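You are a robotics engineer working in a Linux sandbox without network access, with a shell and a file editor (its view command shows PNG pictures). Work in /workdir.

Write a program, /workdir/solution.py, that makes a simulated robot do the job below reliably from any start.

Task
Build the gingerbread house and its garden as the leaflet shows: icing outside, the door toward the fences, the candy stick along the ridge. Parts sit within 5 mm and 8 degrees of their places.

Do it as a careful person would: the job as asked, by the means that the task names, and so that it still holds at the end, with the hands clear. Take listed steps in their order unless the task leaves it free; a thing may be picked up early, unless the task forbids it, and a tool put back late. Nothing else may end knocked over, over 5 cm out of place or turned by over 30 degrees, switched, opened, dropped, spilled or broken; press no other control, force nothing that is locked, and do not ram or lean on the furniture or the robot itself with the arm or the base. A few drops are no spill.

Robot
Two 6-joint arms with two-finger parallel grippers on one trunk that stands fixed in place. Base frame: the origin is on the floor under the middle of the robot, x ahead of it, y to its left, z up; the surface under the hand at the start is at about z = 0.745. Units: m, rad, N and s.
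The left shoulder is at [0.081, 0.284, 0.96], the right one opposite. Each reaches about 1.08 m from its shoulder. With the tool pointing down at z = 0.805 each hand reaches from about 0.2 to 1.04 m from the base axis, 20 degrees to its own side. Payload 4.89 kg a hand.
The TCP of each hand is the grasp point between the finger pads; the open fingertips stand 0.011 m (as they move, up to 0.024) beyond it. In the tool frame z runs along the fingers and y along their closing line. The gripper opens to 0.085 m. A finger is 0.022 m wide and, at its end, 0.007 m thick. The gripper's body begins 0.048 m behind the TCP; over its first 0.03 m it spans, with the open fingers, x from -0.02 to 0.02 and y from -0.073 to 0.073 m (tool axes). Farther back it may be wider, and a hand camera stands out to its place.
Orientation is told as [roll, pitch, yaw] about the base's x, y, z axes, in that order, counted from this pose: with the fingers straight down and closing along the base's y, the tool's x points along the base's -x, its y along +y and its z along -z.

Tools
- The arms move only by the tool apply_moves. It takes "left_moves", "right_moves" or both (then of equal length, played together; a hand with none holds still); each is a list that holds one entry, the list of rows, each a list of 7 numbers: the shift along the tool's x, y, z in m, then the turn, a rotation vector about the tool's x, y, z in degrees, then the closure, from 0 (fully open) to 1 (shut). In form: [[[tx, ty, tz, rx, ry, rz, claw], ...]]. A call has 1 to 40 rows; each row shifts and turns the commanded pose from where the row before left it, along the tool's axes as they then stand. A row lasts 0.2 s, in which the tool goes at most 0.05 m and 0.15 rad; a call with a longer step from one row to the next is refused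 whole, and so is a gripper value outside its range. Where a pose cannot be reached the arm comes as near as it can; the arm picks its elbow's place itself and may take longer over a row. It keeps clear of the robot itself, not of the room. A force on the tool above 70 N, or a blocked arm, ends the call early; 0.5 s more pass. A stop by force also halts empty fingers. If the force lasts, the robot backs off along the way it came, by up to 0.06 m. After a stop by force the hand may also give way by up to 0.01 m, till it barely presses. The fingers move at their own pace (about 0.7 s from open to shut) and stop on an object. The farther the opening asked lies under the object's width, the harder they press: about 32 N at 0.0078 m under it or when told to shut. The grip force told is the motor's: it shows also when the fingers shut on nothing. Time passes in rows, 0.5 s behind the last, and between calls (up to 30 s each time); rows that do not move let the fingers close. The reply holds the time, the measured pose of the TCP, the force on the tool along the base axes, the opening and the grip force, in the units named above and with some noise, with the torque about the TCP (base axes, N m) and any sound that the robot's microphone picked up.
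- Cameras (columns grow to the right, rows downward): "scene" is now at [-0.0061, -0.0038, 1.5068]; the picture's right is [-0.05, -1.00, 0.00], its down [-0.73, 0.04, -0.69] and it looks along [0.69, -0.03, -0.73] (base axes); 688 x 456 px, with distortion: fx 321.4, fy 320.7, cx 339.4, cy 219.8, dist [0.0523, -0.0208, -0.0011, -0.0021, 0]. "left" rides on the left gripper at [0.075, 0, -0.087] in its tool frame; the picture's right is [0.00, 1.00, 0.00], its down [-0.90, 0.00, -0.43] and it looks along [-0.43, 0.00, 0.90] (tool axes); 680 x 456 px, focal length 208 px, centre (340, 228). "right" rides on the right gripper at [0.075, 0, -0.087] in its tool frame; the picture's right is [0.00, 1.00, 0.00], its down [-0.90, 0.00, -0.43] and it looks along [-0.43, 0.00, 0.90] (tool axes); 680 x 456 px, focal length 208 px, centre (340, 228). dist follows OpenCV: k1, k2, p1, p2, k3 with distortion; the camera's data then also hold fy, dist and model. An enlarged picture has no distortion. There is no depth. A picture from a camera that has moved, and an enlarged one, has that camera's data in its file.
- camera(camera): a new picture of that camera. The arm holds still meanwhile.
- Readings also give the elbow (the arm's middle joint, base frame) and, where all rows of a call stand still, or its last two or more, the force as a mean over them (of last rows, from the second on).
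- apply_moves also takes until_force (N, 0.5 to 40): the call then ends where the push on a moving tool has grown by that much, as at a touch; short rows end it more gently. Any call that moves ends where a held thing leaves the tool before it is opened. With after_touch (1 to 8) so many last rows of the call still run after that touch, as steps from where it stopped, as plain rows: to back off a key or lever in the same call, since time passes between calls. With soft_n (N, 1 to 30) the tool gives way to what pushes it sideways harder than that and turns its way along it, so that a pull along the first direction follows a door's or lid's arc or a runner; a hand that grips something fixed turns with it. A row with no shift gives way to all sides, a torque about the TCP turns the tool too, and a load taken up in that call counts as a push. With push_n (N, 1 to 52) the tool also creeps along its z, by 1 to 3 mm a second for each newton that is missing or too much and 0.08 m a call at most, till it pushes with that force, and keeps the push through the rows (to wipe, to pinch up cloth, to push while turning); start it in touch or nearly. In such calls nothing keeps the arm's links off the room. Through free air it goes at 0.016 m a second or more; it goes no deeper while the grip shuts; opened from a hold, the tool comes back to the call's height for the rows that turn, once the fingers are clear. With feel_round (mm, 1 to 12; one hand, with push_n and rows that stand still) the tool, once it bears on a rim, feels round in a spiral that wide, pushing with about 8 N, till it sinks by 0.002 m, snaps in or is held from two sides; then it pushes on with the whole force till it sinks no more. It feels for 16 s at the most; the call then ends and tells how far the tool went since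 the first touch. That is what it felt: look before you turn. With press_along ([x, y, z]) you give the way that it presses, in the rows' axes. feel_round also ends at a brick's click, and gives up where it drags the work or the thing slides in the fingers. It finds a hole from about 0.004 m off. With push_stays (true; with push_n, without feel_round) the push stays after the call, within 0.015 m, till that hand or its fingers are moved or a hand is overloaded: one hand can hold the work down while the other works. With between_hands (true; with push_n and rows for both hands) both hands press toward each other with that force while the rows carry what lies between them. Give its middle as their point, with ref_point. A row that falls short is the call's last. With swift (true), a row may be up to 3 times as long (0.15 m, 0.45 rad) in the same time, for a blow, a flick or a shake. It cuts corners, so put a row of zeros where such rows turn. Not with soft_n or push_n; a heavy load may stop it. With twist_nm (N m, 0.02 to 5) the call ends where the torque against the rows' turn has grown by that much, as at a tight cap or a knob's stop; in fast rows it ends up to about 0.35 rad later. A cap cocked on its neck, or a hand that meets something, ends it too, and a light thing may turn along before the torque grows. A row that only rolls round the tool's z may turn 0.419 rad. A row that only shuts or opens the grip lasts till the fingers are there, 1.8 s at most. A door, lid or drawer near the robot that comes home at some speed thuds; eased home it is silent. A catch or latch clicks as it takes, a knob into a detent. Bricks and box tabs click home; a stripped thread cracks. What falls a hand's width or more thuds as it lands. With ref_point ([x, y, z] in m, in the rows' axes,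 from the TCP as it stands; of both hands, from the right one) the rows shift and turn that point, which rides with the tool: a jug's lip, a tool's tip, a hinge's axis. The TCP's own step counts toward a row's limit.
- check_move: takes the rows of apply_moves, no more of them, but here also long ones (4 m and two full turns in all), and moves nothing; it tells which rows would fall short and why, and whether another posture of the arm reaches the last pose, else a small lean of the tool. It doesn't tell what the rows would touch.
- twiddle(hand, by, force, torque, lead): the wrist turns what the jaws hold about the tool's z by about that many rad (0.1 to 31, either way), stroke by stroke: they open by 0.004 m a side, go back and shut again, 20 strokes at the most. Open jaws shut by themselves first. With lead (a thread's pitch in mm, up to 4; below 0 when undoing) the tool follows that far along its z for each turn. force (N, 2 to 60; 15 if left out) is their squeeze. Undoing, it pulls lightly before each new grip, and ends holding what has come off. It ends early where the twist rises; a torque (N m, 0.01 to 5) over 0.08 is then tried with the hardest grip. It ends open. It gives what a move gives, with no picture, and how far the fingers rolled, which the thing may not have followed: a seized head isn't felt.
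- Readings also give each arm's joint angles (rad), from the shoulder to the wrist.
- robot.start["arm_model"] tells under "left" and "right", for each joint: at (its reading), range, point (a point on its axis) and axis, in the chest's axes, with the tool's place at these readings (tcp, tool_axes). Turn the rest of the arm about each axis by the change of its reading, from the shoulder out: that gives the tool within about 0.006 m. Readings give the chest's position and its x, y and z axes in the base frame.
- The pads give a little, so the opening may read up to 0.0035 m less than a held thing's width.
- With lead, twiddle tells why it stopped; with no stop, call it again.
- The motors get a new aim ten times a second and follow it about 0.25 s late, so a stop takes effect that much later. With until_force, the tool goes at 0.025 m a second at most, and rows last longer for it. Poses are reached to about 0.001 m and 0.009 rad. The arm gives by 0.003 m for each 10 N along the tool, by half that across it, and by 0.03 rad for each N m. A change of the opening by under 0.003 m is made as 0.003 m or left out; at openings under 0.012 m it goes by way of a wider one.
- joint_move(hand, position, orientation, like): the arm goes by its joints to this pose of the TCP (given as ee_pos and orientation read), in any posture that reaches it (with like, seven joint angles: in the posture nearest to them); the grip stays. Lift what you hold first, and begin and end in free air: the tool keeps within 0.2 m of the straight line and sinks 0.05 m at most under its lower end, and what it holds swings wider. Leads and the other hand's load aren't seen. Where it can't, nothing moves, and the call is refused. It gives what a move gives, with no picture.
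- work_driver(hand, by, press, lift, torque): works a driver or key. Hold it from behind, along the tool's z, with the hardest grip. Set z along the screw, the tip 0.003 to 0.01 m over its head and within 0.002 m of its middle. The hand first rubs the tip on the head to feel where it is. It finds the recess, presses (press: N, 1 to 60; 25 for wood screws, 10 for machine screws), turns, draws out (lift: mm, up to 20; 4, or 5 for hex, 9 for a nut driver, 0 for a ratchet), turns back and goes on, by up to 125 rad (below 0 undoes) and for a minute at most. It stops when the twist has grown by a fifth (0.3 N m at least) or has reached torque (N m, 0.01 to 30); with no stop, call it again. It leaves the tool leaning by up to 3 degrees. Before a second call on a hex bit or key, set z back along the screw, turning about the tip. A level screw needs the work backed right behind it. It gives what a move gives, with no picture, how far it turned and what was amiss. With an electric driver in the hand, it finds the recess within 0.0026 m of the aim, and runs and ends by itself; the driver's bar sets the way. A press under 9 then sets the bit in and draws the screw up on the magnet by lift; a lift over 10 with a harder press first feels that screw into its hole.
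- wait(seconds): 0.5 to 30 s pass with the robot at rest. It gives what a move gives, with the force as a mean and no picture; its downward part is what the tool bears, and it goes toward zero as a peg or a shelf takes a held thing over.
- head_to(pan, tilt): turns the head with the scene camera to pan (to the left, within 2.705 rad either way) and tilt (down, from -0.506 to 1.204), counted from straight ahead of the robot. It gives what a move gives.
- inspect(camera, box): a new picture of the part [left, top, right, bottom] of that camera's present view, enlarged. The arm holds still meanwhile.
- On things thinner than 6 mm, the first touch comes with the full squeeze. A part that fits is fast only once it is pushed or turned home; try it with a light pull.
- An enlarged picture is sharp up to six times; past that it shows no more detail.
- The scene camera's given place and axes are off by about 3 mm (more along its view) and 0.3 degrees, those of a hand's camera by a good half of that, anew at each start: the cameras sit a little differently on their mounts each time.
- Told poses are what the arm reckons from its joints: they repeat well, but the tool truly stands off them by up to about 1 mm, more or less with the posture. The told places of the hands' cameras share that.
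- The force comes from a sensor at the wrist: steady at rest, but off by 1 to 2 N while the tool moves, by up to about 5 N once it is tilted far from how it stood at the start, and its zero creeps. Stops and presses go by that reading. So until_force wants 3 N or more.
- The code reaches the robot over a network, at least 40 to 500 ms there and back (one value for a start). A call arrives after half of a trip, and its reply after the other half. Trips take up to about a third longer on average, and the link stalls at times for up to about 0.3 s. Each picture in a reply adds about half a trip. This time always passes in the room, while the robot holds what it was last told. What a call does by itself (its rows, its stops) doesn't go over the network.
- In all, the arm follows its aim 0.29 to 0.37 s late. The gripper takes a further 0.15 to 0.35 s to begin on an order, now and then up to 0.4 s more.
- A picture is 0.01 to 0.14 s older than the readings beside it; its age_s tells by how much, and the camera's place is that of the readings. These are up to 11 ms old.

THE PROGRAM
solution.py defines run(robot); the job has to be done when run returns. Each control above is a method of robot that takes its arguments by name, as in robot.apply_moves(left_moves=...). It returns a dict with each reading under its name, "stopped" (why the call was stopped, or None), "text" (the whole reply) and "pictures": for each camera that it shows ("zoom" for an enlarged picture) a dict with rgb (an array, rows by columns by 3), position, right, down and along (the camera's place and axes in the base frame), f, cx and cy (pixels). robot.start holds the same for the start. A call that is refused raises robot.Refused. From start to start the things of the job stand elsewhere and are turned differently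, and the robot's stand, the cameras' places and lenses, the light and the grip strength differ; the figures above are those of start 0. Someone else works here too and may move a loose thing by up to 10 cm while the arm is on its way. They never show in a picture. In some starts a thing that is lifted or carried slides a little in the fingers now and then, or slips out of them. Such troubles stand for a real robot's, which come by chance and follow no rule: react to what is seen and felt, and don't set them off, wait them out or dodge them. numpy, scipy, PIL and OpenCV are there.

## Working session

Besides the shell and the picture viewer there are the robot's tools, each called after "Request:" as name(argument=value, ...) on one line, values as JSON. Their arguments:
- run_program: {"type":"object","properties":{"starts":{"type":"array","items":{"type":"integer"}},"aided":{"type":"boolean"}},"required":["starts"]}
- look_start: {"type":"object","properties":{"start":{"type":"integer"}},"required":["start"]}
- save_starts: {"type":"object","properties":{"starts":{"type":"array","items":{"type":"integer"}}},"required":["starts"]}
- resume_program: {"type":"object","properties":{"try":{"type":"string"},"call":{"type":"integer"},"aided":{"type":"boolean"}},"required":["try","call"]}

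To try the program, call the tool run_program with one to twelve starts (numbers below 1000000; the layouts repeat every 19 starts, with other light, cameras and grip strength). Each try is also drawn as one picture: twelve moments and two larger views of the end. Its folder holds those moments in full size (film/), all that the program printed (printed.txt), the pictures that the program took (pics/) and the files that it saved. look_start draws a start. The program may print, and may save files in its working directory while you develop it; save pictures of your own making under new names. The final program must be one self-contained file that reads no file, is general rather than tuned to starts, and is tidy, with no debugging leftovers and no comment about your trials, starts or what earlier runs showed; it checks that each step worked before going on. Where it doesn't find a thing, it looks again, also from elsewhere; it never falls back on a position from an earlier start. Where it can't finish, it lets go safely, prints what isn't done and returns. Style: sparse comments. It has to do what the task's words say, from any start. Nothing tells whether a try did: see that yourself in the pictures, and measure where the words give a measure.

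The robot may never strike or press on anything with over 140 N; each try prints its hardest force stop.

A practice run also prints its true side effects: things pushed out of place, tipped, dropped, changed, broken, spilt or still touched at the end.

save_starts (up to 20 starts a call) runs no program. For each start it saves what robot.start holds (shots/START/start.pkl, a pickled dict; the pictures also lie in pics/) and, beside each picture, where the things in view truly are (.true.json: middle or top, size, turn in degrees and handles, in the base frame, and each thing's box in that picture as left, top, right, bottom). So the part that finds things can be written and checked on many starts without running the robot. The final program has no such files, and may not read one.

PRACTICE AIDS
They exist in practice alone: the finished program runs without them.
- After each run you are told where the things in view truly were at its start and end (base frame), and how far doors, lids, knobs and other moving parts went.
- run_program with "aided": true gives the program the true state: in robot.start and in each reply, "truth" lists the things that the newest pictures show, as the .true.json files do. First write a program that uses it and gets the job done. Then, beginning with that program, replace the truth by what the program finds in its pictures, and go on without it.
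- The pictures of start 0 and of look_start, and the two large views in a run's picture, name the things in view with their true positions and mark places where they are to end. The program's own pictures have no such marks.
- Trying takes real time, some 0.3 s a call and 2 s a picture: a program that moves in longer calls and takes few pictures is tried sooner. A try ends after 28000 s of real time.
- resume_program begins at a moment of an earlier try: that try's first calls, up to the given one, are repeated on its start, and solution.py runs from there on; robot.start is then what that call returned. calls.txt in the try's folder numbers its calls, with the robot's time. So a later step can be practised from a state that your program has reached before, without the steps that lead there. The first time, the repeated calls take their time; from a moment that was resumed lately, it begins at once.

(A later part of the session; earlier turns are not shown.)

```bash
cd /workdir; cat dev/src/f_plan.py
```

```text
# ---------------------------------------------------------------- grasps and ways

FLIPS = (0, 180)


class Grasp:
    """A pinch at a contact in the part's frame (z up, y the closing line); the pads end a depth under it.

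    The sizes are the part's width, then the openings to come with, to hold with and to let go with.
    Without an opening to hold with, the part is held lightly. Only a firm grasp serves for building.
    """

    def __init__(self, contact, sizes, tilt, flip, depth=None, cost=0.0, firm=True):
        self.width, self.approach, self.squeeze, self.release = np.array(sizes) * MM
        self.contact, self.cost, self.firm = contact[:3, 3], cost, firm
        aside, beyond = 0.0, 10.0
        if depth is not None:
            lean = abs(tilt) * DEG
            aside = (11 - depth / np.sqrt(2)) * min(abs(tilt) / 45, 1)
            beyond = (depth - (11 - aside) * np.sin(lean)) / np.cos(lean)
        tip = at(-np.sign(tilt) * aside, 0, fingertip(self.width) / MM - beyond)
        self.tool = contact @ turn(Y, tilt * DEG) @ tip @ DOWN @ turn(Z, flip * DEG)


def face_grasps(kind):
    height = {"gable": 78, "side": 43, "tree": 56, "man": 55, "fence": 29}[kind]
    return [Grasp(at(x, 0, height), (7, 24, 0, release), tilt, flip, None, abs(x) / 10 + abs(tilt) / 15 + cost)
            for x in {"side": (0, -12, 12), "fence": (0, -10, 10)}.get(kind, (0,))
            for tilt in (0, -15, 15, -30, 30, -42, 42) for flip in FLIPS for release, cost in ((16, 0), (11, 1))]


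def edge_grasps(kind):
    """Pinches across a plate that lies; leaning, they can also stand it up."""
    leaning, upright = (0, -30, 30, -45, 45, -55, 55), (0, -25, 25)
    pinches = {
        "side": [(0, z, 0, 78, leaning) for z in (15, 27.5, 40)] + [(x, 27.5, 90, 55, upright) for x in (0, -16, 16)],
        "fence": [(0, 17, 0, 60, leaning), (0, 27, 0, 60, leaning)] + [(x, 18.5, 90, 37, upright) for x in (0, -15, 15)],
        "tree": [(0, 38, 0, 40, leaning), (0, 56, 0, 27.5, leaning), (0, 18, 0, 50, upright)],
        "man": [(0, 41, 0, 46, leaning), (0, 57.5, 0, 21, (45, 55)), (0, 9, 0, 28, upright)],
        "roof": [(0, z, 0, 73, leaning) for z in (0, -25, 25)],
        "gable": [(side * (out + 5.7) / np.sqrt(2), (out - 5.7) / np.sqrt(2), -45 * side, 7, (tilt,))
                  for side in (1, -1) for tilt, out in ((0, 84.8), (-30, 81.5), (35, 79.5), (45, 79.8), (55, 78.7))],
    }[kind]
    found = []
    for x, z, angle, width, tilts in pinches:
        for face in (1, -1):
            contact = plate_of(kind) @ at(x, 0, z) @ turn(Y, -angle * DEG) @ frame(np.c_[Z, face * X, face * Y])
            for room in {min(12, 85 - width), 7}:
                cost = np.hypot(x, z - 30 * (kind != "roof")) / 15 + (12 - room) / 5
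                sizes = width, width + room, 5 * (kind == "gable"), width + room
                found += [Grasp(contact, sizes, tilt, flip, 2.4, cost, False) for tilt in tilts for flip in FLIPS]
    return found


def lollipop_grasps(pose):
    head = at(0, 0, 46)
    if pose[2, 2] > 0.85:
        return [Grasp(head @ at(0, 0, 0, yaw), (21, 34, 15, 30), tilt, flip, 8, tilt / 20)
                for yaw in range(0, 360, 30) for tilt in (0, 20, 40) for flip in FLIPS]
    # On a lying lollipop, x runs along the stick toward its end.
    head = head @ turn(Z, np.arctan2(pose[2, 1], pose[2, 0])) @ turn(Y, np.pi / 2)
    firm = [Grasp(head, (21, approach, 15, 30), tilt, flip, depth, (34 - approach) / 6 + (8 - depth) / 2)
            for tilt in (-35, -45, -55) for flip in FLIPS for approach in (34, 28) for depth in (8, 6.5)]
    light = [Grasp(head @ turn(X, roll * DEG), (21, approach, 15, 28), tilt, flip, depth,
                   abs(roll) / 15 + (7 - depth) / 3 + (34 - approach) / 6, False)
             for roll, depth in ((0, 7), (0, 4.5), (9, 4), (-9, 4), (16, 2.5), (-16, 2.5))
             for tilt in ((0, -20, 20, 45) if depth > 4 else (0, -25, 25)) for flip in FLIPS for approach in (34, 27)]
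    askew = [Grasp(head @ at(0, 0, 0, yaw), (24, 32, 18, 30), tilt, flip, 5, 3, False)
             for yaw in (-40, -20, 20, 40) for tilt in (0, -25, 25, -45, 45) for flip in FLIPS]
    ends = [Grasp(head @ at(17, y, 0, 90), (58, 65, 53, 64), tilt, flip, depth, 4 + abs(y) / 6 + (5 - depth) / 3, False)
            for y, tilt in ((0, 0), (-6, 0), (6, 0), (0, -40), (0, 40)) for depth in (5, 2.5) for flip in FLIPS]
    return firm + light + askew + ends


def grasps(part):
    if part.kind == "lollipop":
        return lollipop_grasps(part.pose)
    if part.kind == "candy":
        ways = [(y, 0, 0) for y in range(-32, 33, 2)]
        ways += [(y, tilt, roll) for y in (0, -10, 10, -25, 25, -40, 40)
                 for tilt in (0, -15, 15, -30, 30) for roll in (0, -25, 25)]
        return [Grasp(turn(Y, roll * DEG) @ at(0, y, 0, 90), (12, approach, 9, 20), tilt, flip,
                      3 + abs(tilt) / 15 - abs(roll) / 15, abs(y) / 5 + (abs(tilt) + abs(roll) + 24 - approach) / 10)
                for y, tilt, roll in ways for approach in (24, 18) for flip in FLIPS]
    if part.kind == "roof":
        return edge_grasps("roof") + [
            Grasp(at(0, 0, 14, yaw), (15.3, 28, 11, 23), tilt, flip, 5.3, abs(tilt) / 10 + cost)
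            for yaw, tilts, cost in ((90, (0,), 0), (0, (0, -15, 15, -30, 30, -45, 45), 1))
            for tilt in tilts for flip in FLIPS]
    return face_grasps(part.kind) + edge_grasps(part.kind)


def squared(kind, hold, contact):
    """A part's pose in the tool once the pads have closed on it."""
    axis = hold[:3, 2 if kind in ("lollipop", "roof") else 1]
    flat = np.sign(axis[1]) * Y if abs(axis[1]) > 0.8 else unit(axis * (1, 0, 1)) if abs(axis[1]) < 0.45 else axis
    point = carry(hold, contact)
    return shift(point * (1, 0, 1)) @ turn(swing(axis, flat)) @ shift(-point) @ hold


def rise_over(part, grasp):
    """How far back from its grasp the hand is clear of the part."""
    lowest = carry(part.pose @ grasp.tool, gripper_shape(grasp.approach).corners)[:, 2].min()
    return float(np.clip(part.corners[:, 2].max() + 0.012 - lowest, 0.02, 0.06))


def cells(points):
    return tuple(np.clip(((points[:, :2] - GRID[0, 0]) / CELL).astype(int)[:, ::-1], 0, np.array(GRID.shape[:2]) - 1).T)


class Room:
    """What the arms have to keep clear of while one part is handled."""

    def __init__(self, world, part=None):
        self.world, self.parts = world, [other for other in world.parts if other is not part]
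        self.points = self.points_of(self.parts)
        self.boxes = [(board.pose @ place, half) for board in world.boards.values() for place, half in board.shape.boxes]
        self.leaflet = [(world.leaflet.pose @ place, half + 0.012) for place, half in world.leaflet.shape.boxes]
        self.top = self.points[:, 2].max(initial=FLOOR + 0.105)

    @staticmethod
    def points_of(parts):
        return np.vstack([np.zeros((0, 3))] + [carry(part.pose, part.shape.surface[0]) for part in parts])

    @cached_property
    def skyline(self):
        """The height of the highest thing within 2 cm of each cell of the grid."""
        heights = np.full(GRID.shape[:2], FLOOR + BOARD_TOP)
        np.maximum.at(heights, cells(self.points), self.points[:, 2])
        return cv2.dilate(heights, disc(0.04 / CELL))

    def covers(self, part):
        """Whether something lies on the part."""
        own = KDTree(self.points_of([part]))
        return any((own.query(self.points - height * Z, distance_upper_bound=1.2 * MM)[0] < 1).sum() > 12
                   for height in (0.006, 0.012, 0.02))

    def vacant(self, part, place):
        points = self.points_of([other for other in self.parts if not (place.final and other.goal)])
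        return box_gap(points, [(place.pose @ shift(part.shape.middle), part.shape.half)]) > 1.5 * MM * (not place.final)

    def clearance(self, arm, T, opening, hold=None, load=None):
        """The gap between the hand at T and the things, up to 15 mm."""
        hand = gripper_shape(opening)
        boxes = hand.boxes + ([(hold @ shift(load.shape.middle), load.shape.half)] if load else [])
        corners = carry(T, hand.corners)
        if load:
            corners = np.vstack([corners, carry(T @ hold, load.shape.surface[0][::10])])
        low, high = corners.min(0) - 0.015, corners.max(0) + 0.015
        near = self.points[((self.points > low) & (self.points < high)).all(1)]
        balls = arm.balls(T)
        gaps = [0.015, box_gap(carry(inv(T), near), boxes), box_gap(corners, self.leaflet),
                box_gap(balls[:, :3], self.leaflet) - 0.05, balls[:, 2].min() - 0.05 - TABLE - 0.015]
        if min(gaps) > 0 and balls[:, 2].min() < self.top + 0.065 and len(self.points):
            gaps.append(np.linalg.norm(self.points[::5, None] - balls[-16:, :3], axis=2).min() - 0.055)
        if min(gaps) > 0 and low[2] < FLOOR + 0.014:
            skin = carry(T, hand.surface[0])
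            skin = np.vstack([skin, corners[:len(hand.corners)]])
            skin = skin[skin[:, 2] < FLOOR + 0.03]
            gaps += [box_gap(skin, self.boxes), skin[:, 2].min(initial=1) - TABLE]
        return min(gaps)

    def aloft(self, arm, q, opening, hold=None, load=None, low=False):
        """The posture, raised till the hand and its load are over everything, or if low, over what is under them."""
        hand = gripper_shape(opening)
        points = np.vstack([hand.corners, hand.surface[0][::30], carry(hold, load.shape.surface[0][::10])]
                           if load else [hand.corners])
        points = carry(arm.pose_of(q), points)
        lack = ((self.skyline[cells(points)] if low else self.top) + 0.022 - points[:, 2]).max()
        return arm.drawn_in(q + np.r_[0, 0, max(lack, 0), 0, 0, 0])

    def free(self, arm, poses, *carried):
        return all(arm.spare(T) > -0.004 and self.clearance(arm, T, *carried) > 0.5 * MM for T in poses)

    def route(self, arm, start, end, opening, hold=None, load=None):
        """Rows from one pose to another: up, across and down; a load is kept low. None if there is no way."""
        def column(q, top):
            rises = np.linspace(0, top[2] - q[2], int((top[2] - q[2]) / 0.02) + 2)
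            return [arm.drawn_in(q + np.r_[0, 0, rise, 0, 0, 0], 0) for rise in rises]

        a, b, carried = arm.posture(start), arm.posture(end), (opening, hold, load)
        for low, inward in ((True, 0), (False, 0), (False, 0.08), (False, 0.2))[not load:]:
            count = int(max(np.linalg.norm(b[:3] - a[:3]) / 0.025, np.linalg.norm(b[3:] - a[3:]) / 0.12)) + 2 if low else 7
            across = np.array([self.aloft(arm, a + (b - a) * t - np.r_[inward * np.sin(np.pi * t), [0] * 5], *carried, low)
                               for t in np.linspace(0, 1, count)])
            if low:
                heights = maximum_filter1d(across[:, 2], 3)
                across[:, 2] = np.minimum(np.maximum.accumulate(heights), np.maximum.accumulate(heights[::-1])[::-1])
            across = [arm.drawn_in(q) for q in across]
            down = column(b, across[-1])[::-1]
            if not self.free(arm, arm.sweep(down)[::-1], *carried):
                return None
            if self.free(arm, arm.sweep(across), *carried):
                return arm.sweep(column(a, across[0]) + across + down) + [end]
        return None

    def reaches(self, arm, T, opening, distance):
        """Whether the empty hand can come to a pose from its home, and leave it."""
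        out = backed(T, distance)
        return self.free(arm, line(out, T, 0.015), opening) and self.route(arm, arm.home, out, opening)


class Place:
    """A pose for a part on a board: in a slot of some depth, or laid down. It is final if the leaflet shows it."""

    def __init__(self, board, local, slot, final=False):
        self.board, self.local, self.final = board, local, final
        self.depth = BOARD_TOP - min(local[2, 3], 0) if slot else 0.0
        self.hover = self.depth + 0.006 if slot else 0.014
        self.foot = carry(inv(local), local[:3, 3] * (1, 1, 0))

    @property
    def pose(self):
        return self.board.pose @ self.local


def final_places(world, part, goals):
    return [Place(world.boards["base"], T, kind not in ("roof", "candy"), True)
            for kind, mark, place in goals if (kind, mark) == (part.kind, part.mark) for T in likenesses(kind, place)]


def rests(world, part, awkward):
    """Places where a part can wait to be taken anew; from the awkward ones it cannot go straight to the house."""
    kind, boards = part.kind, world.boards
    slots = [(boards[name], T @ at(0, 0, 0, yaw), OUTLINES[other][0][0]) for name in ("rack", "tray")
             for other, T in SLOTS[name] if other in OUTLINES for yaw in FLIPS]
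    if kind == "lollipop" and not awkward:
        roll = np.arctan2(part.pose[2, 1], part.pose[2, 0])
        lying = [turn(Y, tilt * DEG) @ turn(Z, np.pi - roll) @ shift(0, 0, -HEAD_AT) for tilt in (96, 106)]
        spots = [("rack", x, y) for x in (-70, 0, 70) for y in (-62.5, 2.5, 67.5)]
        spots += [("tray", x, y) for x in (-60, 20) for y in (-20, 50)]
        return [Place(boards[name], at(x, y, 10.5, yaw) @ at(-4, 0) @ T, False)
                for name, x, y in spots for yaw in (55, 90, 125, 235, 270, 305) for T in lying]
    if kind == "candy" and not awkward:
        return [Place(boards["tray"], T, False) for T in likenesses(kind, at(103, 45, 14))]
    if kind == "roof" and not awkward:
        return [Place(boards["tray"], at(x, y, 0, yaw + flip), False) for flip in FLIPS
                for x, y, yaw in ((-77, 45, 0), (28, 45, 0), (-30, -20, 90), (-30, 70, 90))]
    if kind == "roof":
        return [Place(board, T @ at(0, 3.5, 65) @ turn(X, np.pi / 2) @ at(0, 0, 0, flip), True)
                for board, T, half in slots if half > 37 for flip in FLIPS]
    if kind in OUTLINES and not awkward:
        return [Place(board, T, True) for board, T, half in slots if half >= OUTLINES[kind][0][0]]
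    spots = [("base", x, y, 13.5) for x in (-60, 0, 60) for y in (-40, 35)]
    spots += [("tray", x, y, 3.5) for x in (-60, 15) for y in (-10, 60)]
    return [Place(boards[name], at(x, y, z, yaw) @ turn(X, face * np.pi / 2) @ shift(-part.shape.middle), False)
            for name, x, y, z in spots for yaw in range(0, 360, 45) for face in (1, -1) if kind in OUTLINES]


class Plan:
    def __init__(self, arm, part, grasp, place, cost):
        self.arm, self.part, self.grasp, self.place, self.cost = arm, part, grasp, place, cost


def first(options):
    return next(filter(None, options), None)


def cheapest(plans):
    return min(filter(None, plans), key=lambda plan: plan.cost, default=None)


def crowding(gap_size):
    return np.inf if gap_size < 0.7 * MM else 3 * max(1 - gap_size / (5 * MM), 0) ** 2


class Planner:
    """Chooses arms, grasps and places.

    Its mishaps are poses of the tool at which a step has failed. Only when bold does it draw a part from under another.
    """

    def __init__(self, world, arms, eye):
        self.world, self.arms, self.eye = world, arms, eye
        self.mishaps, self.cleared, self.bold = [], [], False

    def strain(self, arm, T, rise):
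        """The cost of a pose for its lean and for want of reach; infinite where it cannot be taken."""
        lean = np.arccos(np.clip(-T[2, 2], -1, 1))
        spare = min(arm.spare(T), arm.spare(raised(T, rise))) if lean < 66 * DEG else -1
        if spare < 0:
            return np.inf
        failed = sum(np.less(gap(T, mishap), (0.07, 0.17)).all() for mishap in self.mishaps)
        return (lean / (35 * DEG)) ** 2 + 2 * max(1 - spare / 0.02, 0) + 5 * failed

    def blindness(self, room, plan):
        """The cost of a plan for hiding a lollipop's foot, over its hole, from the head and from the hand."""
        pose = raised(plan.place.pose, plan.place.hover)
        T, foot = pose @ plan.grasp.tool, carry(pose, np.array([[0, 0, -0.001]]))
        bodies = [*room.parts, Body(plan.part.shape, pose), Body(gripper_shape(0.02, False), T)]
        return 1.5 * hidden(self.eye, foot, bodies, plan.arm.balls(T))[0] + 2.5 * hidden(carry(T, LENS), foot, bodies)[0]

    def takes(self, room, part, firm):
        """The arms and grasps with which a part can be taken, and their costs."""
        found = []
        for grasp in grasps(part) if self.bold or not room.covers(part) else ():
            T = part.pose @ grasp.tool
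            for arm in self.arms if grasp.firm or not firm else ():
                cost = grasp.cost + self.strain(arm, T, rise_over(part, grasp))
                if cost < np.inf:
                    found.append((arm, grasp, cost + crowding(room.clearance(arm, T, grasp.approach))))
        return [take for take in found if take[2] < np.inf]

    def move(self, room, part, takes, places):
        """The cheapest of the takes together with one of the places, with free routes."""
        plans = []
        drafts = [Plan(arm, part, grasp, place, cost + self.strain(arm, place.pose @ grasp.tool, place.hover))
                  for place in places if takes and room.vacant(part, place)
                  for arm, grasp, cost in takes if grasp.firm or not place.final]
        for plan in sorted(drafts, key=lambda plan: plan.cost):
            if plan.cost == np.inf or len(plans) >= 8 and plan.cost > sorted(p.cost for p in plans)[3]:
                break
            plan.cost += crowding(room.clearance(plan.arm, plan.place.pose @ plan.grasp.tool, plan.grasp.release))
            if plan.cost < np.inf:
                if part.kind == "lollipop" and plan.place.depth:
                    plan.cost += self.blindness(room, plan)
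                plans.append(plan)
        for plan in sorted(plans, key=lambda plan: plan.cost)[:12]:
            arm, grasp = plan.arm, plan.grasp
            pick, put = part.pose @ grasp.tool, plan.place.pose @ grasp.tool
            if (room.route(arm, pick, raised(put, plan.place.hover), grasp.width, inv(grasp.tool), part)
                    and room.reaches(arm, put, grasp.release, 0.03)
                    and (arm.load and grasp is arm.grasp or room.reaches(arm, pick, grasp.approach, 0.03))):
                return plan
        return None

    def way(self, room, part, places, moves, takes=None):
        """The first move of a cheap way to one of the places in so many moves."""
        takes = takes or self.takes(room, part, moves == 1 and all(place.final for place in places))
        if moves == 1 or not takes:
            return self.move(room, part, takes, places)
        ranked, plans, start, tries = [], [], part.pose, 0
        some = sorted(takes, key=lambda take: take[2])[::len(takes) // 60 + 1]
        for rest in rests(self.world, part, moves == 3):
            ease = min(cost + self.strain(arm, rest.pose @ grasp.tool, rest.hover) for arm, grasp, cost in some)
            ranked.append((ease + 3 * gap(rest.pose, start)[0], rest))
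        for ease, rest in sorted(ranked, key=lambda entry: entry[0]):
            if ease == np.inf or len(plans) >= 11 - 3 * moves or tries >= 16:
                break
            plan = self.move(room, part, takes, [rest])
            if plan:
                part.pose, tries = rest.pose, tries + 1
                second = self.way(room, part, places, moves - 1)
                part.pose = start
                if second:
                    plan.cost += second.cost + 2
                    plans.append(plan)
        return cheapest(plans)

    def onward(self, parts, goals, most=3):
        """The next move for one of the parts: toward its goal if that is open, else off the base."""
        best = None
        for moves in range(1, most + 1):
            for part in parts:
                held = [(arm, arm.grasp, 0.0) for arm in self.arms if arm.load is part]
                places = final_places(self.world, part, goals)
                if places or moves == 1:
                    room = Room(self.world, part)
                    best = cheapest([best, self.way(room, part, places or rests(self.world, part, False), moves, held)])
            if best and best.cost < 10 * moves:
                break
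        return best

    def clearing(self, part, goals):
        """A move that takes a neighbour out of the way of a part that cannot be moved."""
        world, chosen = self.world, None
        spots = [part.middle] + [place.pose[:3, 3] for place in final_places(world, part, goals)]

        def distance(pose):
            return np.linalg.norm(spots - pose[:3, 3], axis=1).min()

        near = [other for other in world.parts if other is not part and distance(other.pose) < 0.16
                and not (other.goal and other.kind in ICED) and other not in self.cleared]
        for other in sorted(near, key=lambda other: distance(other.pose))[:4]:
            far = [rest for rest in rests(world, other, False) if distance(rest.pose) > distance(other.pose) + 0.03]
            far.sort(key=lambda rest: -distance(rest.pose))
            early = final_places(world, other, world.unfilled()) if other.kind in OUTLINES and not other.goal else []
            room, start = Room(world, other), other.pose
            takes = self.takes(room, other, False)
            plan = first(self.move(room, other, takes, places) for places in (far[:len(far) // 3], far, early))
            if plan:
                other.pose = plan.place.pose
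                helps = self.onward([part], goals, 2)
                other.pose = start
                chosen = plan if helps else chosen or distance(start) < 0.11 and plan
                if helps:
                    break
        if chosen:
            self.cleared.append(chosen.part)
        return chosen

    def choose(self):
        """The best move toward the step that is due. Parts that lie astray on the base come first."""
        world, goals = self.world, self.world.open_goals()
        due = [[part for part in world.parts if not part.goal and (part.kind, part.mark) == sort]
               for sort in dict.fromkeys(goal[:2] for goal in goals)]
        self.bold = False
        plan = (first(self.onward(parts, goals) for parts in (world.strays(), *due))
                or first(self.clearing(part, goals) for part in chain(*due)))
        self.bold = not plan
        return plan or self.onward([part for part in chain(*due) if Room(world, part).covers(part)], goals)
```

```bash
cd /workdir; cat dev/src/g_build.py dev/devlib.py
```

```text
# ---------------------------------------------------------------- the work

PECKS = [(0, 0), (0, 0), (1, 0), (-1, 0), (0, 0.8), (0, -0.8), (1.8, 0.4), (-1.8, -0.4), (1, -0.9), (-1, 0.9),
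         (1, 1), (-1, -1), (2.6, 0), (-2.6, 0), (0, 1.7), (0, -1.7)]
PATIENCE = 11


class Builder:
    def __init__(self, robot):
        self.robot, self.world, self.planner = robot, World(), None
        self.patience, self.most = PATIENCE, 0
        self.arms = [Arm(robot, "left"), Arm(robot, "right")]
        self.cameras = {arm: Camera(robot, arm.name, robot.start["pictures"][arm.name], self.arms) for arm in self.arms}
        for arm in self.arms:
            arm.opening = 0.024
            arm.follow(arm.sweep([arm.posture(arm.pose), arm.posture(arm.home)]))
        robot.head_to(pan=0.0, tilt=0.85)
        self.scene = Camera(robot, "scene", robot.camera(camera="scene")["pictures"]["scene"], self.arms)

    @property
    def base(self):
        return self.world.boards["base"]

    def travel(self, arm, T, stop=None, alone=False, **options):
        """Takes a hand to a pose, or stops over it: "low" over what is under it, or "high" over everything."""
        if not alone:
            self.park([other for other in self.arms if other is not arm])
        room = Room(self.world, arm.load)
        carried = round(max(arm.width if arm.load else 0, arm.opening), 3), arm.hold, arm.load
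        if stop:
            T = arm.pose_of(room.aloft(arm, arm.posture(T), *carried, stop == "low"))
        poses = room.route(arm, arm.pose, T, *carried)
        if poses is None:
            raise Mishap("there is no free way for the arm")
        stopped = arm.follow(poses, **options)
        self.check_grip(arm)
        if stopped:
            raise Mishap("the arm was stopped on its way")

    def check_grip(self, arm, trouble=Trouble):
        if arm.load:
            part, arm.load.pose = arm.load, arm.pose @ arm.hold
            if not arm.holds():
                self.world.forget(part)
                arm.release()
                raise trouble(f"a {part.kind} slipped out of the fingers")

    def park(self, arms):
        for arm in arms:
            if arm.load:
                with suppress(Mishap):
                    self.travel(arm, frame(arm.pose[:3, :3], (0.64, 0.42 * arm.side, 0.85)), "high", alone=True)
            elif gap(arm.pose, arm.home)[0] > 0.02:
                self.travel(arm, arm.home, alone=True)

    def look_over(self, arm, points, height, spin=0):
        """A view of the points from about over them, as near as the arm gets."""
        q = np.r_[points.mean(0)[:2], height + HAND, 0, np.pi / 2, spin * DEG]
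        q[:2] -= 0.06 * arm.pose_of(q)[:2, 0]
        self.travel(arm, arm.pose_of(arm.drawn_in(q, 0.01)))
        return self.cameras[arm].look(points)

    def nearest_arm(self, point):
        return min(self.arms, key=lambda arm: np.linalg.norm(arm.shoulder - point) + bool(arm.load))

    def overview(self):
        whole = np.vstack([around((0.72, y), 0.3, TABLE, 1.0) for y in (-0.38, 0.32)])
        tiles = [around((0.68, y), 0.22, TABLE, TABLE + 0.08) for y in (0.34, -0.04, -0.42)]
        return [self.scene.look(points) for points in (whole, *tiles)]

    def calibrate(self):
        """Finds the boards, and how the cameras truly sit, from views with the wrists turned."""
        if self.world.leaflet:
            self.park(self.arms)
        world, scene = World(), self.scene
        for camera in (scene, *self.cameras.values()):
            camera.pose = np.eye(4)
        views = self.overview()
        world.find_boards(views, SLOTS)
        self.world, views, boards = world, views[1:], list(world.boards.values())

        def adopt(true):
            change = level(true) @ inv(self.base.pose)
            scene.pose = inv(views[0].told) @ change @ views[0].told @ scene.pose
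            for body in (*boards, *views[:3], *world.parts, world.leaflet):
                body.pose = change @ body.pose
            for board in boards:
                board.pose, board.error = level(board.pose), slack((1.5, 1.5, 0), (0, 0, 0.4))

        adopt(self.base.pose)
        scene.balance(views, self.base)
        refine(views, boards, cameras=[scene])
        world.find_parts(views)
        for arm in self.arms:
            own = [self.look_over(arm, self.base.corners, *pose) for pose in ((0.93, -100), (1.02, 0), (0.93, 100))]
            self.cameras[arm].balance(own, self.base)
            fits = [locate([view], Body(self.base.shape, self.base.pose, slack((5, 5, 2), (0.2, 0.2, 0.6))))
                    for view in own]
            note('calib', [(fmt(f.pose), round(f.score, 2)) for f in fits])  # DEV
            if min(fit.score for fit in fits) < 0.6:
                raise Trouble("a hand's camera did not find the base")
            if arm is self.arms[0]:
                adopt(self.base.pose @ to_pose(np.mean([to_twist(inv(self.base.pose) @ fit.pose) for fit in fits], 0)))
            views += own
            refine(views, [self.base], world.others(self.base), [scene, *self.cameras.values()],
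                   widths=(5, 3, 2, 1.3, 0.8))
            note('calib', fmt(self.base.pose), round(self.base.score, 2), fmt(scene.pose), fmt(self.cameras[arm].pose))  # DEV
            if self.base.score < 0.88:
                raise Trouble("the cameras do not agree on the base")
        world.parts, self.planner = [], Planner(world, self.arms, scene.whole.pose[:3, 3])

    def watch(self, points, arm=None):
        """Views of the points by the head, if a hand is at work, and by the parked hands."""
        cameras = [self.scene] * bool(arm) + [self.cameras[other] for other in self.arms if other is not arm]
        views = [camera.look(points) for camera in cameras]
        for view in views:
            view.error = slack(1, 0.1)
        return views

    def survey(self):
        """Looks over the table with the arms aside."""
        self.park(self.arms)
        world, held = self.world, [arm.load for arm in self.arms]
        whole, *tiles = self.overview()
        sides = self.watch(np.vstack([self.base.corners, around(self.base.middle, 0.05, TABLE, TABLE + 0.12)]))
        lost = [name for name, board in world.boards.items() if not world.track(tiles, board, 2, sides * (name == "base"))]
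        world.find_boards([whole, *tiles], lost)
        world.review(tiles + sides, held)
        world.find_parts(tiles + sides)
        show('survey', tiles + sides, world.others())  # DEV
        note('SURVEY missing', {k: world.missing(k) for k in COUNTS if world.missing(k)}, 'placed', sum(bool(p.goal) for p in world.parts))  # DEV

    def search(self, kind):
        """Measures the loose parts of a kind, and looks for missing ones with the hands' cameras."""
        world = self.world
        spots = [np.array([x, y, TABLE]) for y in (0.14, 0.38, -0.1, -0.36) for x in (0.56, 0.8)]
        spots += [carry(self.base.pose, np.array([x, y, 0])) for x in (-0.09, 0.09) for y in (-0.05, 0.12)]
        if kind in world.last_seen:
            last = world.last_seen[kind][:3, 3]
            spots = sorted([last, *spots], key=lambda spot: np.linalg.norm(spot - last))
        while True:
            for part in list(world.parts):
                if part.kind == kind and not part.goal and not part.studied and (part.plain or not part.board):
                    self.study(part)
            if world.missing(kind) <= 0 or not spots:
                return
            area = around(spots.pop(0), 0.17, TABLE, TABLE)
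            world.find_parts([self.look_over(self.nearest_arm(area.mean(0)), area, 0.97)])

    def study(self, part):
        """Measures a loose part, or reads a wall's icing, from close by."""
        world, arm, found = self.world, self.nearest_arm(part.middle), copy(part)
        area = np.vstack([part.corners, around(part.middle, 0.045, TABLE, TABLE)])
        self.park(self.arms)
        standing = part.kind in OUTLINES and abs(part.pose[2, 1]) < 0.5
        views = [self.scene.look(area)] + [self.look_over(arm, area + step * part.pose[:3, 1] * standing, 0.89, spin)
                                           for step, spin in ((-0.06, -70), (0.06, 70))]
        part.expect(2.5, 6).fit(views, world.others(part))
        if part.score < 0.7 and not part.board:
            world.rethink(part, views)
        note('study', part.kind, part.middle / MM, part.pose[:3, 2], round(part.score, 2), round(part.match, 2), part.count, part.spread / slack(1, 1))  # DEV
        show('study_' + part.kind, views, [part], world.others())  # DEV
        part.studied = True
        if not (part.seen and part.score > 0.55):
            world.parts.remove(part)
            world.dismissed.append(found)
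        world.sort_out(views)

    def measure(self, arm, points, board):
        """Views of the points by the hand and by those who watch, with their board, or the nearest, refitted."""
        centre, world = points.mean(0), self.world
        own = [self.cameras[arm].look(np.vstack([points, around(centre, 0.09, TABLE, TABLE)]))]
        own[0].error = slack(0.02, 0.003)
        watching = self.watch(np.vstack([points, around(centre, 0.06, TABLE, TABLE + 0.016)]), arm)
        near = board or min(world.boards.values(), key=lambda other: np.linalg.norm(other.middle - centre))
        if np.linalg.norm(near.middle - centre) < 0.22 and not world.track(own, near, 1.2, watching) and board:
            show('lost', own + watching, [board], world.others())  # DEV
            raise Trouble("a board is not where it was")
        return own + watching

    def recheck(self, arm, part):
        """Refits a part that is about to be taken."""
        world, views = self.world, self.measure(arm, part.corners, part.board)
        (part.fit_slot if part.board else part.expect(1, 1.5).fit)(views, world.others(part))
        note('fetch', part.kind, fmt(part.pose), round(part.score, 2), round(part.match, 2), part.count)  # DEV
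        show('fetch_' + part.kind, views, [part] + [part.board] * bool(part.board), world.others())  # DEV
        if not part.seen:
            world.forget(part)
            raise Trouble(f"a {part.kind} is not where it was")

    def fetch(self, plan):
        arm, part, grasp = plan.arm, plan.part, plan.grasp
        arm.opening, rise = grasp.approach, rise_over(part, grasp)
        self.travel(arm, backed(part.pose @ grasp.tool, rise), "high")
        self.recheck(arm, part)
        self.travel(arm, backed(part.pose @ grasp.tool, rise), until_force=6)
        self.recheck(arm, part)
        T, tips = part.pose @ grasp.tool, fingertip(grasp.width) * Z
        if Room(self.world, part).clearance(arm, T, grasp.approach) < 0.3 * MM:
            raise Mishap("there is no room for the fingers")
        up = way_out(T)
        arm.turn_to(backed(T, rise), 0.015)
        stopped = (arm.lower(backed(T, 0.007), tips, 0.005, up, until_force=5)
                   or arm.lower(T, tips, 0.0015, up, until_force=4))
        blocked = stopped and (arm.pose - T)[:3, 3] @ up > (0.002 if grasp.firm else 0.0013)
        if not blocked:
            arm.pinch(grasp)
        if blocked or not (arm.holds() and abs(arm.width - grasp.width) < 0.0036):
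            part.studied = False
            arm.grip(grasp.approach)
            arm.rise(rise, 0.008, up)
            raise Mishap("the fingers met something" if blocked else "the grip missed")
        arm.load, arm.grasp, arm.hold = part, grasp, squared(part.kind, inv(arm.pose) @ part.pose, grasp.contact)
        part.board = part.goal = None
        note('hold', fmt(inv(arm.pose) @ part.pose @ grasp.tool))  # DEV
        stopped = arm.rise(0.016)
        self.check_grip(arm, Mishap)
        if stopped:
            raise Mishap("the part did not come up")

    def sight(self, arm, place, unhidden=False):
        """Measures the held part against the place's board; tells whether it sits in the hand as it did.

        A large slide is only believed where nothing hides the part.
        """
        part, world, contact = arm.load, self.world, carry(arm.hold, arm.grasp.contact)
        part.pose = arm.pose @ arm.hold
        views = self.measure(arm, np.vstack([part.corners, carry(place.pose, part.shape.corners)]), place.board)
        give = 0.3 if part.kind in OUTLINES and arm.grasp.firm else 1.5
        part.pivot = inv(arm.hold) @ shift(contact)
        errors = [slack((mm, 0.4, mm), (give, deg, give)) for mm, deg in ((0.7, 0.7), (2.5, 3), (6, 12))]
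        if not part.refit(views, world.others(part), errors) and unhidden:
            swung = [copy(part) for _ in range(17)]
            for k, trial in enumerate(swung, 1):
                trial.pose = arm.pose @ shift(contact) @ turn(Y, 20 * k * DEG) @ shift(-contact) @ arm.hold
                trial.error = errors[-1]
            best = max(swung, key=lambda trial: trial.fit(views, world.others(part)))
            if best.seen:
                vars(part).update(vars(best))
        hold = inv(arm.pose) @ part.pose
        slide = np.linalg.norm(carry(hold - arm.hold, part.shape.corners)[:, ::2], axis=1).max()
        note('sight', part.kind, fmt(inv(arm.hold) @ hold), round(part.score, 2), round(part.match, 2), 'SLID' * bool(slide > 0.0022), 'high' * unhidden)  # DEV
        show('sight_' + part.kind, views, [part, place.board], world.others(part))  # DEV
        if unhidden and not part.seen and part.match < 0.6:
            self.set_down(arm)
            raise Mishap("the part is not in the hand as it was")
        if part.seen and (unhidden or slide < 0.0022):
            arm.hold = hold
        return part.seen and slide < 0.0022

    def hover(self, arm, place, stop):
        """Brings the held part over a place, measuring it on the way and there; tells whether it sat still."""
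        self.travel(arm, raised(place.pose @ inv(arm.hold), place.hover), stop)
        if not self.sight(arm, place, stop == "high") and stop == "low":
            return False
        self.travel(arm, raised(place.pose @ inv(arm.hold), place.hover), until_force=6)
        return self.sight(arm, place)

    def seat(self, arm, pose, drops):
        """The tool's pose that has the held part at a pose, or as little over it as the fingers need."""
        room = Room(self.world, arm.load)
        for drop in drops:
            T = raised(pose, drop) @ inv(arm.hold)
            if arm.spare(T) > -0.003 and room.clearance(arm, T, arm.grasp.release) > 0.2 * MM:
                return T
        raise Mishap("there is no room for the fingers")

    def insert(self, arm, place):
        """Sets the held part into its slot, trying beside it where it lands on the rim."""
        def height():
            return (arm.pose @ arm.hold)[2, 3] - place.pose[2, 3]

        drops = np.arange(0, place.depth - 0.004, 0.0015)
        for x, y in PECKS:
            self.seat(arm, place.pose, drops)
            T, foot = place.pose @ at(x, y) @ inv(arm.hold), carry(arm.hold, place.foot)
            arm.turn_to(raised(T, place.hover))
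            stopped = arm.lower(raised(T, place.depth + 0.0025), foot, 0.004, until_force=4)
            note('over', (x, y), fmt(inv(place.pose) @ arm.pose @ arm.hold))  # DEV
            free = arm.force[2]
            stopped = stopped or arm.lower(raised(T, place.depth - 0.004), foot, 0.0013, until_force=3)
            self.check_grip(arm)
            steady = not (stopped or arm.force[2] > free + 0.7) or self.sight(arm, place)
            if steady and height() < place.depth - 0.0022:
                depth = arm.pose[2, 3] - self.seat(arm, place.pose, drops)[2, 3]
                arm.lower(raised(arm.pose, -depth - 0.0005), foot, 0.0016, until_force=5)
                note('down', fmt(inv(place.pose) @ arm.pose @ arm.hold))  # DEV
                return
            arm.rise(place.hover - height())
            if not steady:
                self.hover(arm, place, "high")
        raise Mishap("the part did not go into its slot")

    def lay(self, arm, place):
        T, middle = self.seat(arm, place.pose, np.arange(0, 0.005, 0.001)), carry(arm.hold, arm.load.shape.middle)
        arm.turn_to(raised(T, place.hover))
        if not arm.lower(raised(T, 0.007), middle, 0.004, until_force=4):
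            arm.lower(raised(T, 0.002 if arm.load.kind == "candy" else -0.001), middle, 0.0013, until_force=3)
        note('laid', fmt(inv(place.pose) @ arm.pose @ arm.hold))  # DEV
        self.check_grip(arm)
        if arm.pose[2, 3] > T[2, 3] + 0.004:
            raise Mishap("the part met something")

    def put(self, plan):
        arm, part, place, world = plan.arm, plan.part, plan.place, self.world
        if not self.hover(arm, place, "low"):
            self.hover(arm, place, "high")
        if place.depth:
            self.insert(arm, place)
        else:
            self.lay(arm, place)
        part.pose, part.studied = place.pose, False
        arm.release()
        arm.rise(rise_over(part, arm.grasp), 0.008, way_out(arm.pose))
        views = self.measure(arm, part.corners, place.board)
        seen = part.refit(views, world.others(part), [part.expect(*error).error for error in ((0.8, 1), (3, 5))])
        note('placed', part.kind, fmt(inv(place.pose) @ part.pose), round(part.score, 2), round(part.match, 2))  # DEV
        show('placed_' + part.kind, views, [part, place.board], world.others())  # DEV
        if not seen:
            world.forget(part)
            raise Mishap(f"a {part.kind} did not stay where it was put")
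        world.sort_out(views)
        if part.sits_at(place.pose):
            part.board, part.studied = place.board if place.depth or place.final else None, not part.plain

    def set_down(self, arm):
        """Lets go of a part, however it is held, at the most open spot of the trays."""
        part, world = arm.load, self.world
        spots = np.mgrid[-0.07:0.08:0.035, -0.07:0.08:0.035, 0.004:0.005].reshape(3, -1).T
        spots = np.vstack([carry(world.boards[name].pose, spots) for name in ("rack", "tray")])
        gaps = np.linalg.norm(spots[:, None] - Room(world, part).points[::20], axis=2).min(1, initial=0.1)
        corners = np.vstack([gripper_shape(round(arm.width, 3)).corners, carry(arm.hold, part.shape.corners)])

        def low_point():
            return carry(arm.pose, corners)[:, 2].min()

        for spot in spots[np.argsort(-gaps)]:
            T = shift(spot - np.r_[arm.pose[:2, 3], low_point()]) @ arm.pose
            with suppress(Mishap):
                self.travel(arm, raised(T, 0.04), until_force=4)
                break
        with suppress(Mishap):
            arm.go(raised(arm.pose, FLOOR - low_point()), 0.003, until_force=3)
        part.pose = arm.pose @ arm.hold
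        world.forget(part)
        arm.release()
        arm.rise(0.06, 0.008, way_out(arm.pose))

    def next_plan(self):
        world, planner = self.world, self.planner
        for arm in [arm for arm in self.arms if arm.load]:
            arm.load.pose, arm.grasp = arm.pose @ arm.hold, copy(arm.grasp)
            arm.grasp.tool = inv(arm.hold)
            plan = planner.onward([arm.load], world.open_goals())
            if plan:
                return plan
            self.set_down(arm)
        for kind in dict.fromkeys([*(part.kind for part in world.strays()), *world.last_seen,
                                   *(goal[0] for goal in world.open_goals())]):
            self.search(kind)
        pickle.dump(dump_world(world), open('w%03d.pkl' % Recorder.n, 'wb'))  # DEV
        return planner.choose()

    def carry_out(self, plan):
        note('PLAN', plan.part.kind, plan.arm.name, round(plan.cost, 1), fmt(plan.grasp.tool), plan.grasp.approach.round(3), plan.grasp.release.round(3), 'to', 'FINAL' if plan.place.final else 'rest', fmt(plan.place.local), 'lean', [round(np.arccos(min(1, -(T @ plan.grasp.tool)[2, 2])) / DEG) for T in (plan.part.pose, plan.place.pose)])  # DEV
        for step, pose in [(self.fetch, plan.part.pose), (self.put, plan.place.pose)][bool(plan.arm.load):]:
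            try:
                step(plan)
            except Mishap:
                self.planner.mishaps.append(pose @ plan.grasp.tool)
                raise

    def advance(self):
        """Looks over the table, then builds on; tells whether it had found everything in its place."""
        for arm in self.arms:
            self.check_grip(arm)
        if not self.planner:
            self.calibrate()
        self.survey()
        if not self.world.open_goals():
            return True
        while self.patience > 0:
            plan = self.next_plan()
            if not self.world.open_goals():
                break
            if not plan:
                self.patience -= 3
                raise Trouble("no part was found that can be moved on")
            self.patience -= 0.5
            self.carry_out(plan)
            placed = sum(bool(part.goal) for part in self.world.parts)
            if placed > self.most:
                self.patience, self.most = PATIENCE, placed
        return False

    def build(self):
        while self.patience > 0:
            self.patience -= 1
            try:
                if self.advance():
                    return
            except (Trouble, self.robot.Refused) as trouble:
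                note('TROUBLE', trouble)  # DEV
                print(f"Looking again: {trouble}.")
        with suppress(Trouble, self.robot.Refused):
            for arm in [arm for arm in self.arms if arm.load]:
                self.set_down(arm)
            self.park(self.arms)
        print("Not done:", ", ".join(goal[0] for goal in self.world.unfilled()) or "the last look at the whole")


def run(robot):
    robot = Recorder(robot)  # DEV
    Builder(robot).build()


import pickle, time, os
T0 = time.time(); CAP = 4800
class TimeUp(BaseException): pass
_run = run
def run(robot):
    try: _run(robot)
    except TimeUp: print('dev time cap')
    note('END real', round(time.time() - T0), 'cpu', round(time.process_time()))
def note(*a):
    with np.printoptions(precision=2, suppress=True, linewidth=250, legacy='1.25'):
        a = [' '.join(str(x).split()).replace('[ ', '[') if isinstance(x, np.ndarray) else x for x in a]
        print(*a, file=open('log.txt', 'a'))
def fmt(T):
    d = to_twist(T); return np.r_[d[:3] / MM, d[3:] / DEG]
def log(arm, r, options):
    extra = [(k, v) for k, v in r.items() if not k.startswith(('left_', 'right_', 'left j', 'right j', 'chest', 'head')) and k not in ('t', 'text', 'stopped', 'pictures', 'truth')]
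    note('    #%d' % Recorder.n, r['t'], arm.name[0], arm.pose[:3, 3] / MM, 'F', arm.force, 'w %.1f' % (arm.width / MM), 'g', r[arm.name + '_grip_force'], options or '', (r['stopped'] or '')[:110].replace('the force on the tool changed by as much as was asked', 'TOUCH').split('; the command')[0], [k for k, v in extra if not k.startswith('stopped in')] or '')
def show(tag, views, bodies, blockers=()):
    ims = []
    for view in views:
        im = view.rgb[:, :, ::-1].clip(0, 255).astype(np.uint8).copy()
        for b in bodies:
            _, uv, n, t = edge_samples(view, b, [*bodies, *blockers], 6)
            if not len(uv): continue
            off, w = edge_peaks(edge_strength(view, uv, n, t, 4))
            for p, o in zip(uv.round().astype(int), ((w > 0.12) & (abs(off) < 1.5)).any(1)):
                cv2.circle(im, (int(p[0]), int(p[1])), 1, (0, 255, 0) if o else (255, 0, 255), -1)
        ims.append(cv2.resize(im, (680, 456)))
    ims += [ims[0] * 0] * (len(ims) % 2)
    cv2.imwrite('s%03d_%s.jpg' % (Recorder.n, tag), np.vstack([np.hstack(ims[k:k + 2]) for k in range(0, len(ims), 2)]))
class Recorder:
    n = 0
    def __init__(s, robot):
        s.r = robot; s.start = robot.start
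        if 'left' not in (s.start.get('pictures') or {}): s.start = robot.camera(camera='left'); s.start['pictures'].update(robot.camera(camera='right')['pictures'])
        pass; s.Refused = robot.Refused; s.f = None if os.environ.get('REPLAY') else open('calls.pkl', 'wb'); s.dump('start', {}, s.start); s.seen = [robot.start.get('truth') or []]; Recorder.it = s
    def dump(s, name, kw, reply):
        if not s.f: return
        r = dict(reply); r['pictures'] = {k: {**p, 'rgb': cv2.imencode('.jpg', p['rgb'], [1, 95, cv2.IMWRITE_JPEG_SAMPLING_FACTOR, cv2.IMWRITE_JPEG_SAMPLING_FACTOR_444])[1]} for k, p in (r.get('pictures') or {}).items()}
        pickle.dump((name, kw, r), s.f); s.f.flush()
    @property
    def truth(s): return s.seen[-1]
    def truths(s, n):
        return list({(t['name'], tuple(t['centre'])): t for L in s.seen[-n:] for t in (L['things'] if isinstance(L, dict) else L)}.values())
    def __getattr__(s, name):
        def call(**kw):
            if time.time() - T0 > CAP: note('TROUBLE dev time cap'); raise TimeUp
            reply = getattr(s.r, name)(**kw); Recorder.n += 1; s.dump(name, kw, reply)
            if reply.get('pictures') and reply.get('truth') is not None: s.seen = s.seen[-9:] + [reply['truth']]
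            return reply
        return call
def pack(v):
    d = {k: x for k, x in vars(v).items() if k not in ('rgb', 'camera', 'hands', 'closed')}
    d['jpg'] = cv2.imencode('.png', (v.rgb * 0.75).clip(0, 255).round().astype(np.uint8))[1]
    d['hands'] = [(h.shape.key, h.pose) for h in v.hands]; d['name'] = v.camera.name
    return d
def dump_world(w):
    return dict(boards={n: b.pose for n, b in w.boards.items()}, leaflet=w.leaflet.pose,
                parts=[(p.kind, p.pose, next((n for n, b in w.boards.items() if b is p.board), None), p.mark) for p in w.parts])
_gs = gripper_shape
def gripper_shape(*key):
    s = _gs(*key); s.key = key; return s
```

```bash
cd /workdir; cat dev/t40.py; grep -h -A14 "PLAN roof" runs/029_start112/log.txt | cut -c1-200 | head -20; grep -hE "sight roof|laid|placed roof|fetch roof|hold" runs/029_start11[2-5]/log.txt | grep -B1 -A1 -E "roof" | cut -c1-170 | head -80
```

```text
exec(open('/workdir/dev/dropview.py').read())
def cases(kind,tag,runs='*'):
    for f in sorted(glob.glob(f'/workdir/dev/sets/{runs}.pkl')):
        for d in pickle.load(open(f,'rb')):
            if d['kind']==kind and d['tag']==tag:
                d['views']=[unpack(v) for v in d['views']]; d['w']=world_of(d['world']); d['part']=d['w'].parts[d['k']]; yield d
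def overlay(view,b,blockers,s=1):
    im=cv2.resize(u8(view),None,fx=s,fy=s,interpolation=cv2.INTER_CUBIC)
    _,uv,n,t=edge_samples(view,b,[b,*blockers],5)
    if len(uv):
        off,w=edge_peaks(edge_strength(view,uv,n,t,4))
        for p,o in zip(((uv+0.5)*s-0.5).round().astype(int),((w>0.12)&(abs(off)<1.5)).any(1)): cv2.circle(im,(int(p[0]),int(p[1])),1,(0,255,0) if o else (255,0,255),-1)
    return im
PLAN roof right 1.7 [0. 0. 32.97 127.28 -127.28 -0. ] 0.028 0.023 to FINAL [26.87 36.5 74.13 0. 45. 0. ] lean [0, 45]
    #192 345.7 r [730.1 -384.3 901.4] F [-0.1 0.3 0.7] w 28.4 g 0.0   
  board [-0.44 -0.11 0.81 -0.06 0.07 0.02] 0.95 699 [1.03 -0.75 -0.02 -0.06] [1.59 2.47 0.03 -0.05]
fetch roof [728.92 -384.37 751.15 -0.62 0.58 93.06] 0.8 0.9 677
    #196 351.9 r [728.6 -383.8 808.4] F [0. 0.7 1. ] w 28.4 g 0.1 {'until_force': 6}  
  board [0.45 0.06 -0.69 -0.01 -0.02 0.01] 0.94 646 [1.88 -0.44 -0.03 -0.09] [1.71 2.41 0.04 -0.03]
fetch roof [728.74 -384.31 750.85 -0.65 0.57 93.09] 0.81 0.88 625
    #200 355.7 r [728.5 -383.9 790.6] F [-0.07 0.23 1.01] w 28.4 g 0.1 {'until_force': 5}  
    #201 358.2 r [728.9 -383.9 784. ] F [-0.01 0.54 0.74] w 28.4 g 0.1 {'until_force': 4}  
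    #202 359.8 r [728.9 -383.9 784. ] F [0. 0.52 0.82] w 14.8 g 7.2   
hold [-0.2 -0.05 0.18 0.03 0.26 0.32]
    #203 361.5 r [728.5 -383.9 800. ] F [-0.7 0.7 0.1] w 14.8 g 7.6   
    #204 368.2 r [763. -98.8 892.5] F [-1.9 1.1 -1.6] w 14.8 g 7.0   
  board [-0.55 -0.11 0.01 0.01 0.02 -0.02] 0.97 966 [-0.45 0.06 0.01 -0.02] [1.11 0.97 -0.06 0.03]
     try [0.76 0.53 -0.36 0.12 -1.64 0.06] 0.6 0.72 677
--
PLAN roof right 3.7 [-3.12 0. 34.99 0. 165. 0. ] 0.028 0.023 to FINAL [-26.87 36.5 74.13 -68.88 0. 166.3 ] lean [15, 30]
    #219 390.2 r [723.7 -282.6 904.2] F [-0.7 1. 0.7] w 28.4 g 0.1   
  board [-1.43 0.05 -0.06 0.02 0.03 0. ] 0.98 636 [-0.21 -0.65 -0.04 -0.05] [2.81 2.73 0.01 -0.02]
fetch roof [723.38 -278.64 750.48 -0.35 0.43 93.05] 0.82 0.91 783
hold [-0.58 0.03 -0.12 -0.63 0.34 -0.34]
fetch roof [728.92 -384.37 751.15 -0.62 0.58 93.06] 0.8 0.9 677
fetch roof [728.74 -384.31 750.85 -0.65 0.57 93.09] 0.81 0.88 625
hold [-0.2 -0.05 0.18 0.03 0.26 0.32]
sight roof [0.76 0.53 -0.36 0.12 -1.64 0.06] 0.6 0.72  
sight roof [-0.1 -0.18 -0.22 -0.05 0.09 0.03] 0.61 0.69  
laid [0.71 -0.62 0.12 0.19 0.03 -0.03]
placed roof [0.03 -0.59 -0.35 -0.09 -0.14 0.09] 0.69 0.86
fetch roof [723.38 -278.64 750.48 -0.35 0.43 93.05] 0.82 0.91 783
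fetch roof [723.71 -278.3 750.5 -0.4 0.45 92.97] 0.81 0.81 746
hold [-0.67 -0.02 0.26 0.19 0.03 0.03]
sight roof [-1.49 0.44 -0.37 0.81 -0.05 0.55] 0.46 0.85 SLID 
sight roof [-1.44 0.46 0.23 1.16 0.11 0.79] 0.47 0.86 SLID high
sight roof [0.07 0.01 0.02 0.08 -0.41 0.25] 0.45 0.84  
laid [0.55 0.03 0.01 0.13 -0.19 0.08]
placed roof [0.24 -0.63 0.07 -0.16 0.19 0. ] 0.75 0.9
hold [-0.18 0.24 -0.42 0.06 0.01 0.2 ]
--
hold [0.63 0.06 -0.29 -0.25 -0.31 -0.18]
fetch roof [657.55 -223.04 750.6 0.49 -0.27 95.91] 0.8 0.91 792
fetch roof [657.8 -223.35 750.72 0.49 -0.29 95.92] 0.8 0.86 724
hold [0.29 0.3 -0.39 0.02 -0.02 -0.02]
sight roof [-1.09 0.35 -0.33 0.08 1.44 -0.19] 0.6 0.66  
sight roof [0.23 0.14 -0.15 -0.07 -1.09 -0.01] 0.55 0.66  
laid [-0.31 -0.29 0.21 -0.05 0.02 0.42]
placed roof [-0.26 -0.67 0. -0.25 -0.1 -0.16] 0.68 0.9
fetch roof [644.22 -330.26 750.79 0.39 -0.2 92.02] 0.81 0.9 834
fetch roof [644.21 -330.53 751. 0.4 -0.17 91.98] 0.78 0.9 787
hold [0.14 0.51 -0.08 0.06 -0.15 -0.11]
sight roof [-1.51 -0.44 0.36 -1.96 0.15 0.05] 0.44 0.88 SLID 
sight roof [-1.4 -0.4 0.8 -1.82 0.13 -0.17] 0.48 0.85 SLID high
sight roof [-0.38 0.07 -0.38 -0.7 0.04 2.1 ] 0.4 0.87 SLID 
laid [0.3 -0.19 0.69 0.03 -0.39 0.02]
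placed roof [0.2 -0.11 0.02 0.04 -0.1 -0.18] 0.62 0.93
hold [-0.84 0.54 -0.66 -0.08 0.26 0.07]
--
hold [0.01 -0.04 -0.04 -0.54 0.04 -0.34]
fetch roof [708.89 -374.79 750.68 -0.32 0.49 89.83] 0.81 0.9 757
fetch roof [709.08 -374.67 750.94 -0.36 0.44 89.84] 0.79 0.87 654
hold [-0.61 0.43 -0.52 0.11 -0.06 -0.12]
sight roof [-0.74 0.5 -0.45 0.07 0.5 -0.93] 0.58 0.66  
sight roof [-0.11 -0.05 -0.19 0.05 -0.14 -0. ] 0.59 0.72  
laid [0.17 -0.1 0.38 -0.03 -0.01 -0.2 ]
placed roof [-0.01 -0.27 -0.22 -0.37 -0.15 -0.24] 0.66 0.9
fetch roof [709.74 -269.47 750.48 -0.29 0.4 89.89] 0.79 0.93 791
fetch roof [709.63 -269.42 750.87 -0.28 0.46 89.88] 0.79 0.86 706
hold [-0.41 0.09 -0.35 -0.26 -0.23 0.1 ]
sight roof [-1.96 0.54 1.65 -0.05 -0.38 -0.16] 0.48 0.86 SLID 
sight roof [-1.98 0.53 1.66 -0.03 -0.42 -0.16] 0.48 0.86 SLID high
sight roof [-0.47 0.49 0.24 0.22 0.32 0.62] 0.49 0.84  
laid [-0.13 -0.02 0.95 0.07 0.05 0. ]
placed roof [0.09 -0.46 -0.12 -0.23 0.06 -0.28] 0.62 0.94
hold [-0.49 0.36 -0.57 0.14 0.02 -0.06]
--
hold [0.17 -0.48 -0.35 0.04 -0.05 -0.24]
fetch roof [659.61 -376.72 750.59 -0.4 0.42 89.85] 0.8 0.89 709
fetch roof [659.6 -376.41 750.53 -0.41 0.35 89.86] 0.8 0.86 625
hold [-0.28 0.37 -0. -0.2 0.14 -0.15]
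sight roof [-1.49 -0.14 0.25 -0.09 0.14 0.1 ] 0.64 0.7  
sight roof [-0.18 0.14 0.28 0.03 -0.07 0.03] 0.62 0.74  
laid [-0.25 0.58 0.31 -0.12 0.17 -0.07]
placed roof [-0.23 0.25 -0.15 -0.43 0.1 -0.39] 0.67 0.87
fetch roof [658.88 -271.87 750.19 -0.11 0.04 89.86] 0.78 0.92 741
fetch roof [658.73 -272.07 750.32 -0.11 0.48 87.9 ] 0.13 0.01 636
fetch roof [622.39 -342.59 750.58 -0.33 0.3 87.67] 0.82 0.9 824
fetch roof [622.2 -342.35 750.55 -0.39 0.39 87.7 ] 0.83 0.78 798
hold [-0.14 0.32 -0.03 -0.17 0.22 0.18]
sight roof [-0.57 0.84 -1.17 0.91 0.06 0.46] 0.44 0.77 SLID 
sight roof [-0.69 0.38 -1.05 0.22 0.14 -0.08] 0.47 0.76  high
sight roof [0.82 0.64 0.1 1.2 -0.38 0.72] 0.41 0.78 SLID 
laid [0.17 0.36 0.11 0.04 0.27 -0.16]
placed roof [0.14 0.65 0.06 0.27 0.16 -0.43] 0.69 0.86
hold [0.16 -0.04 -0.3 0.31 0.02 0.02]
```

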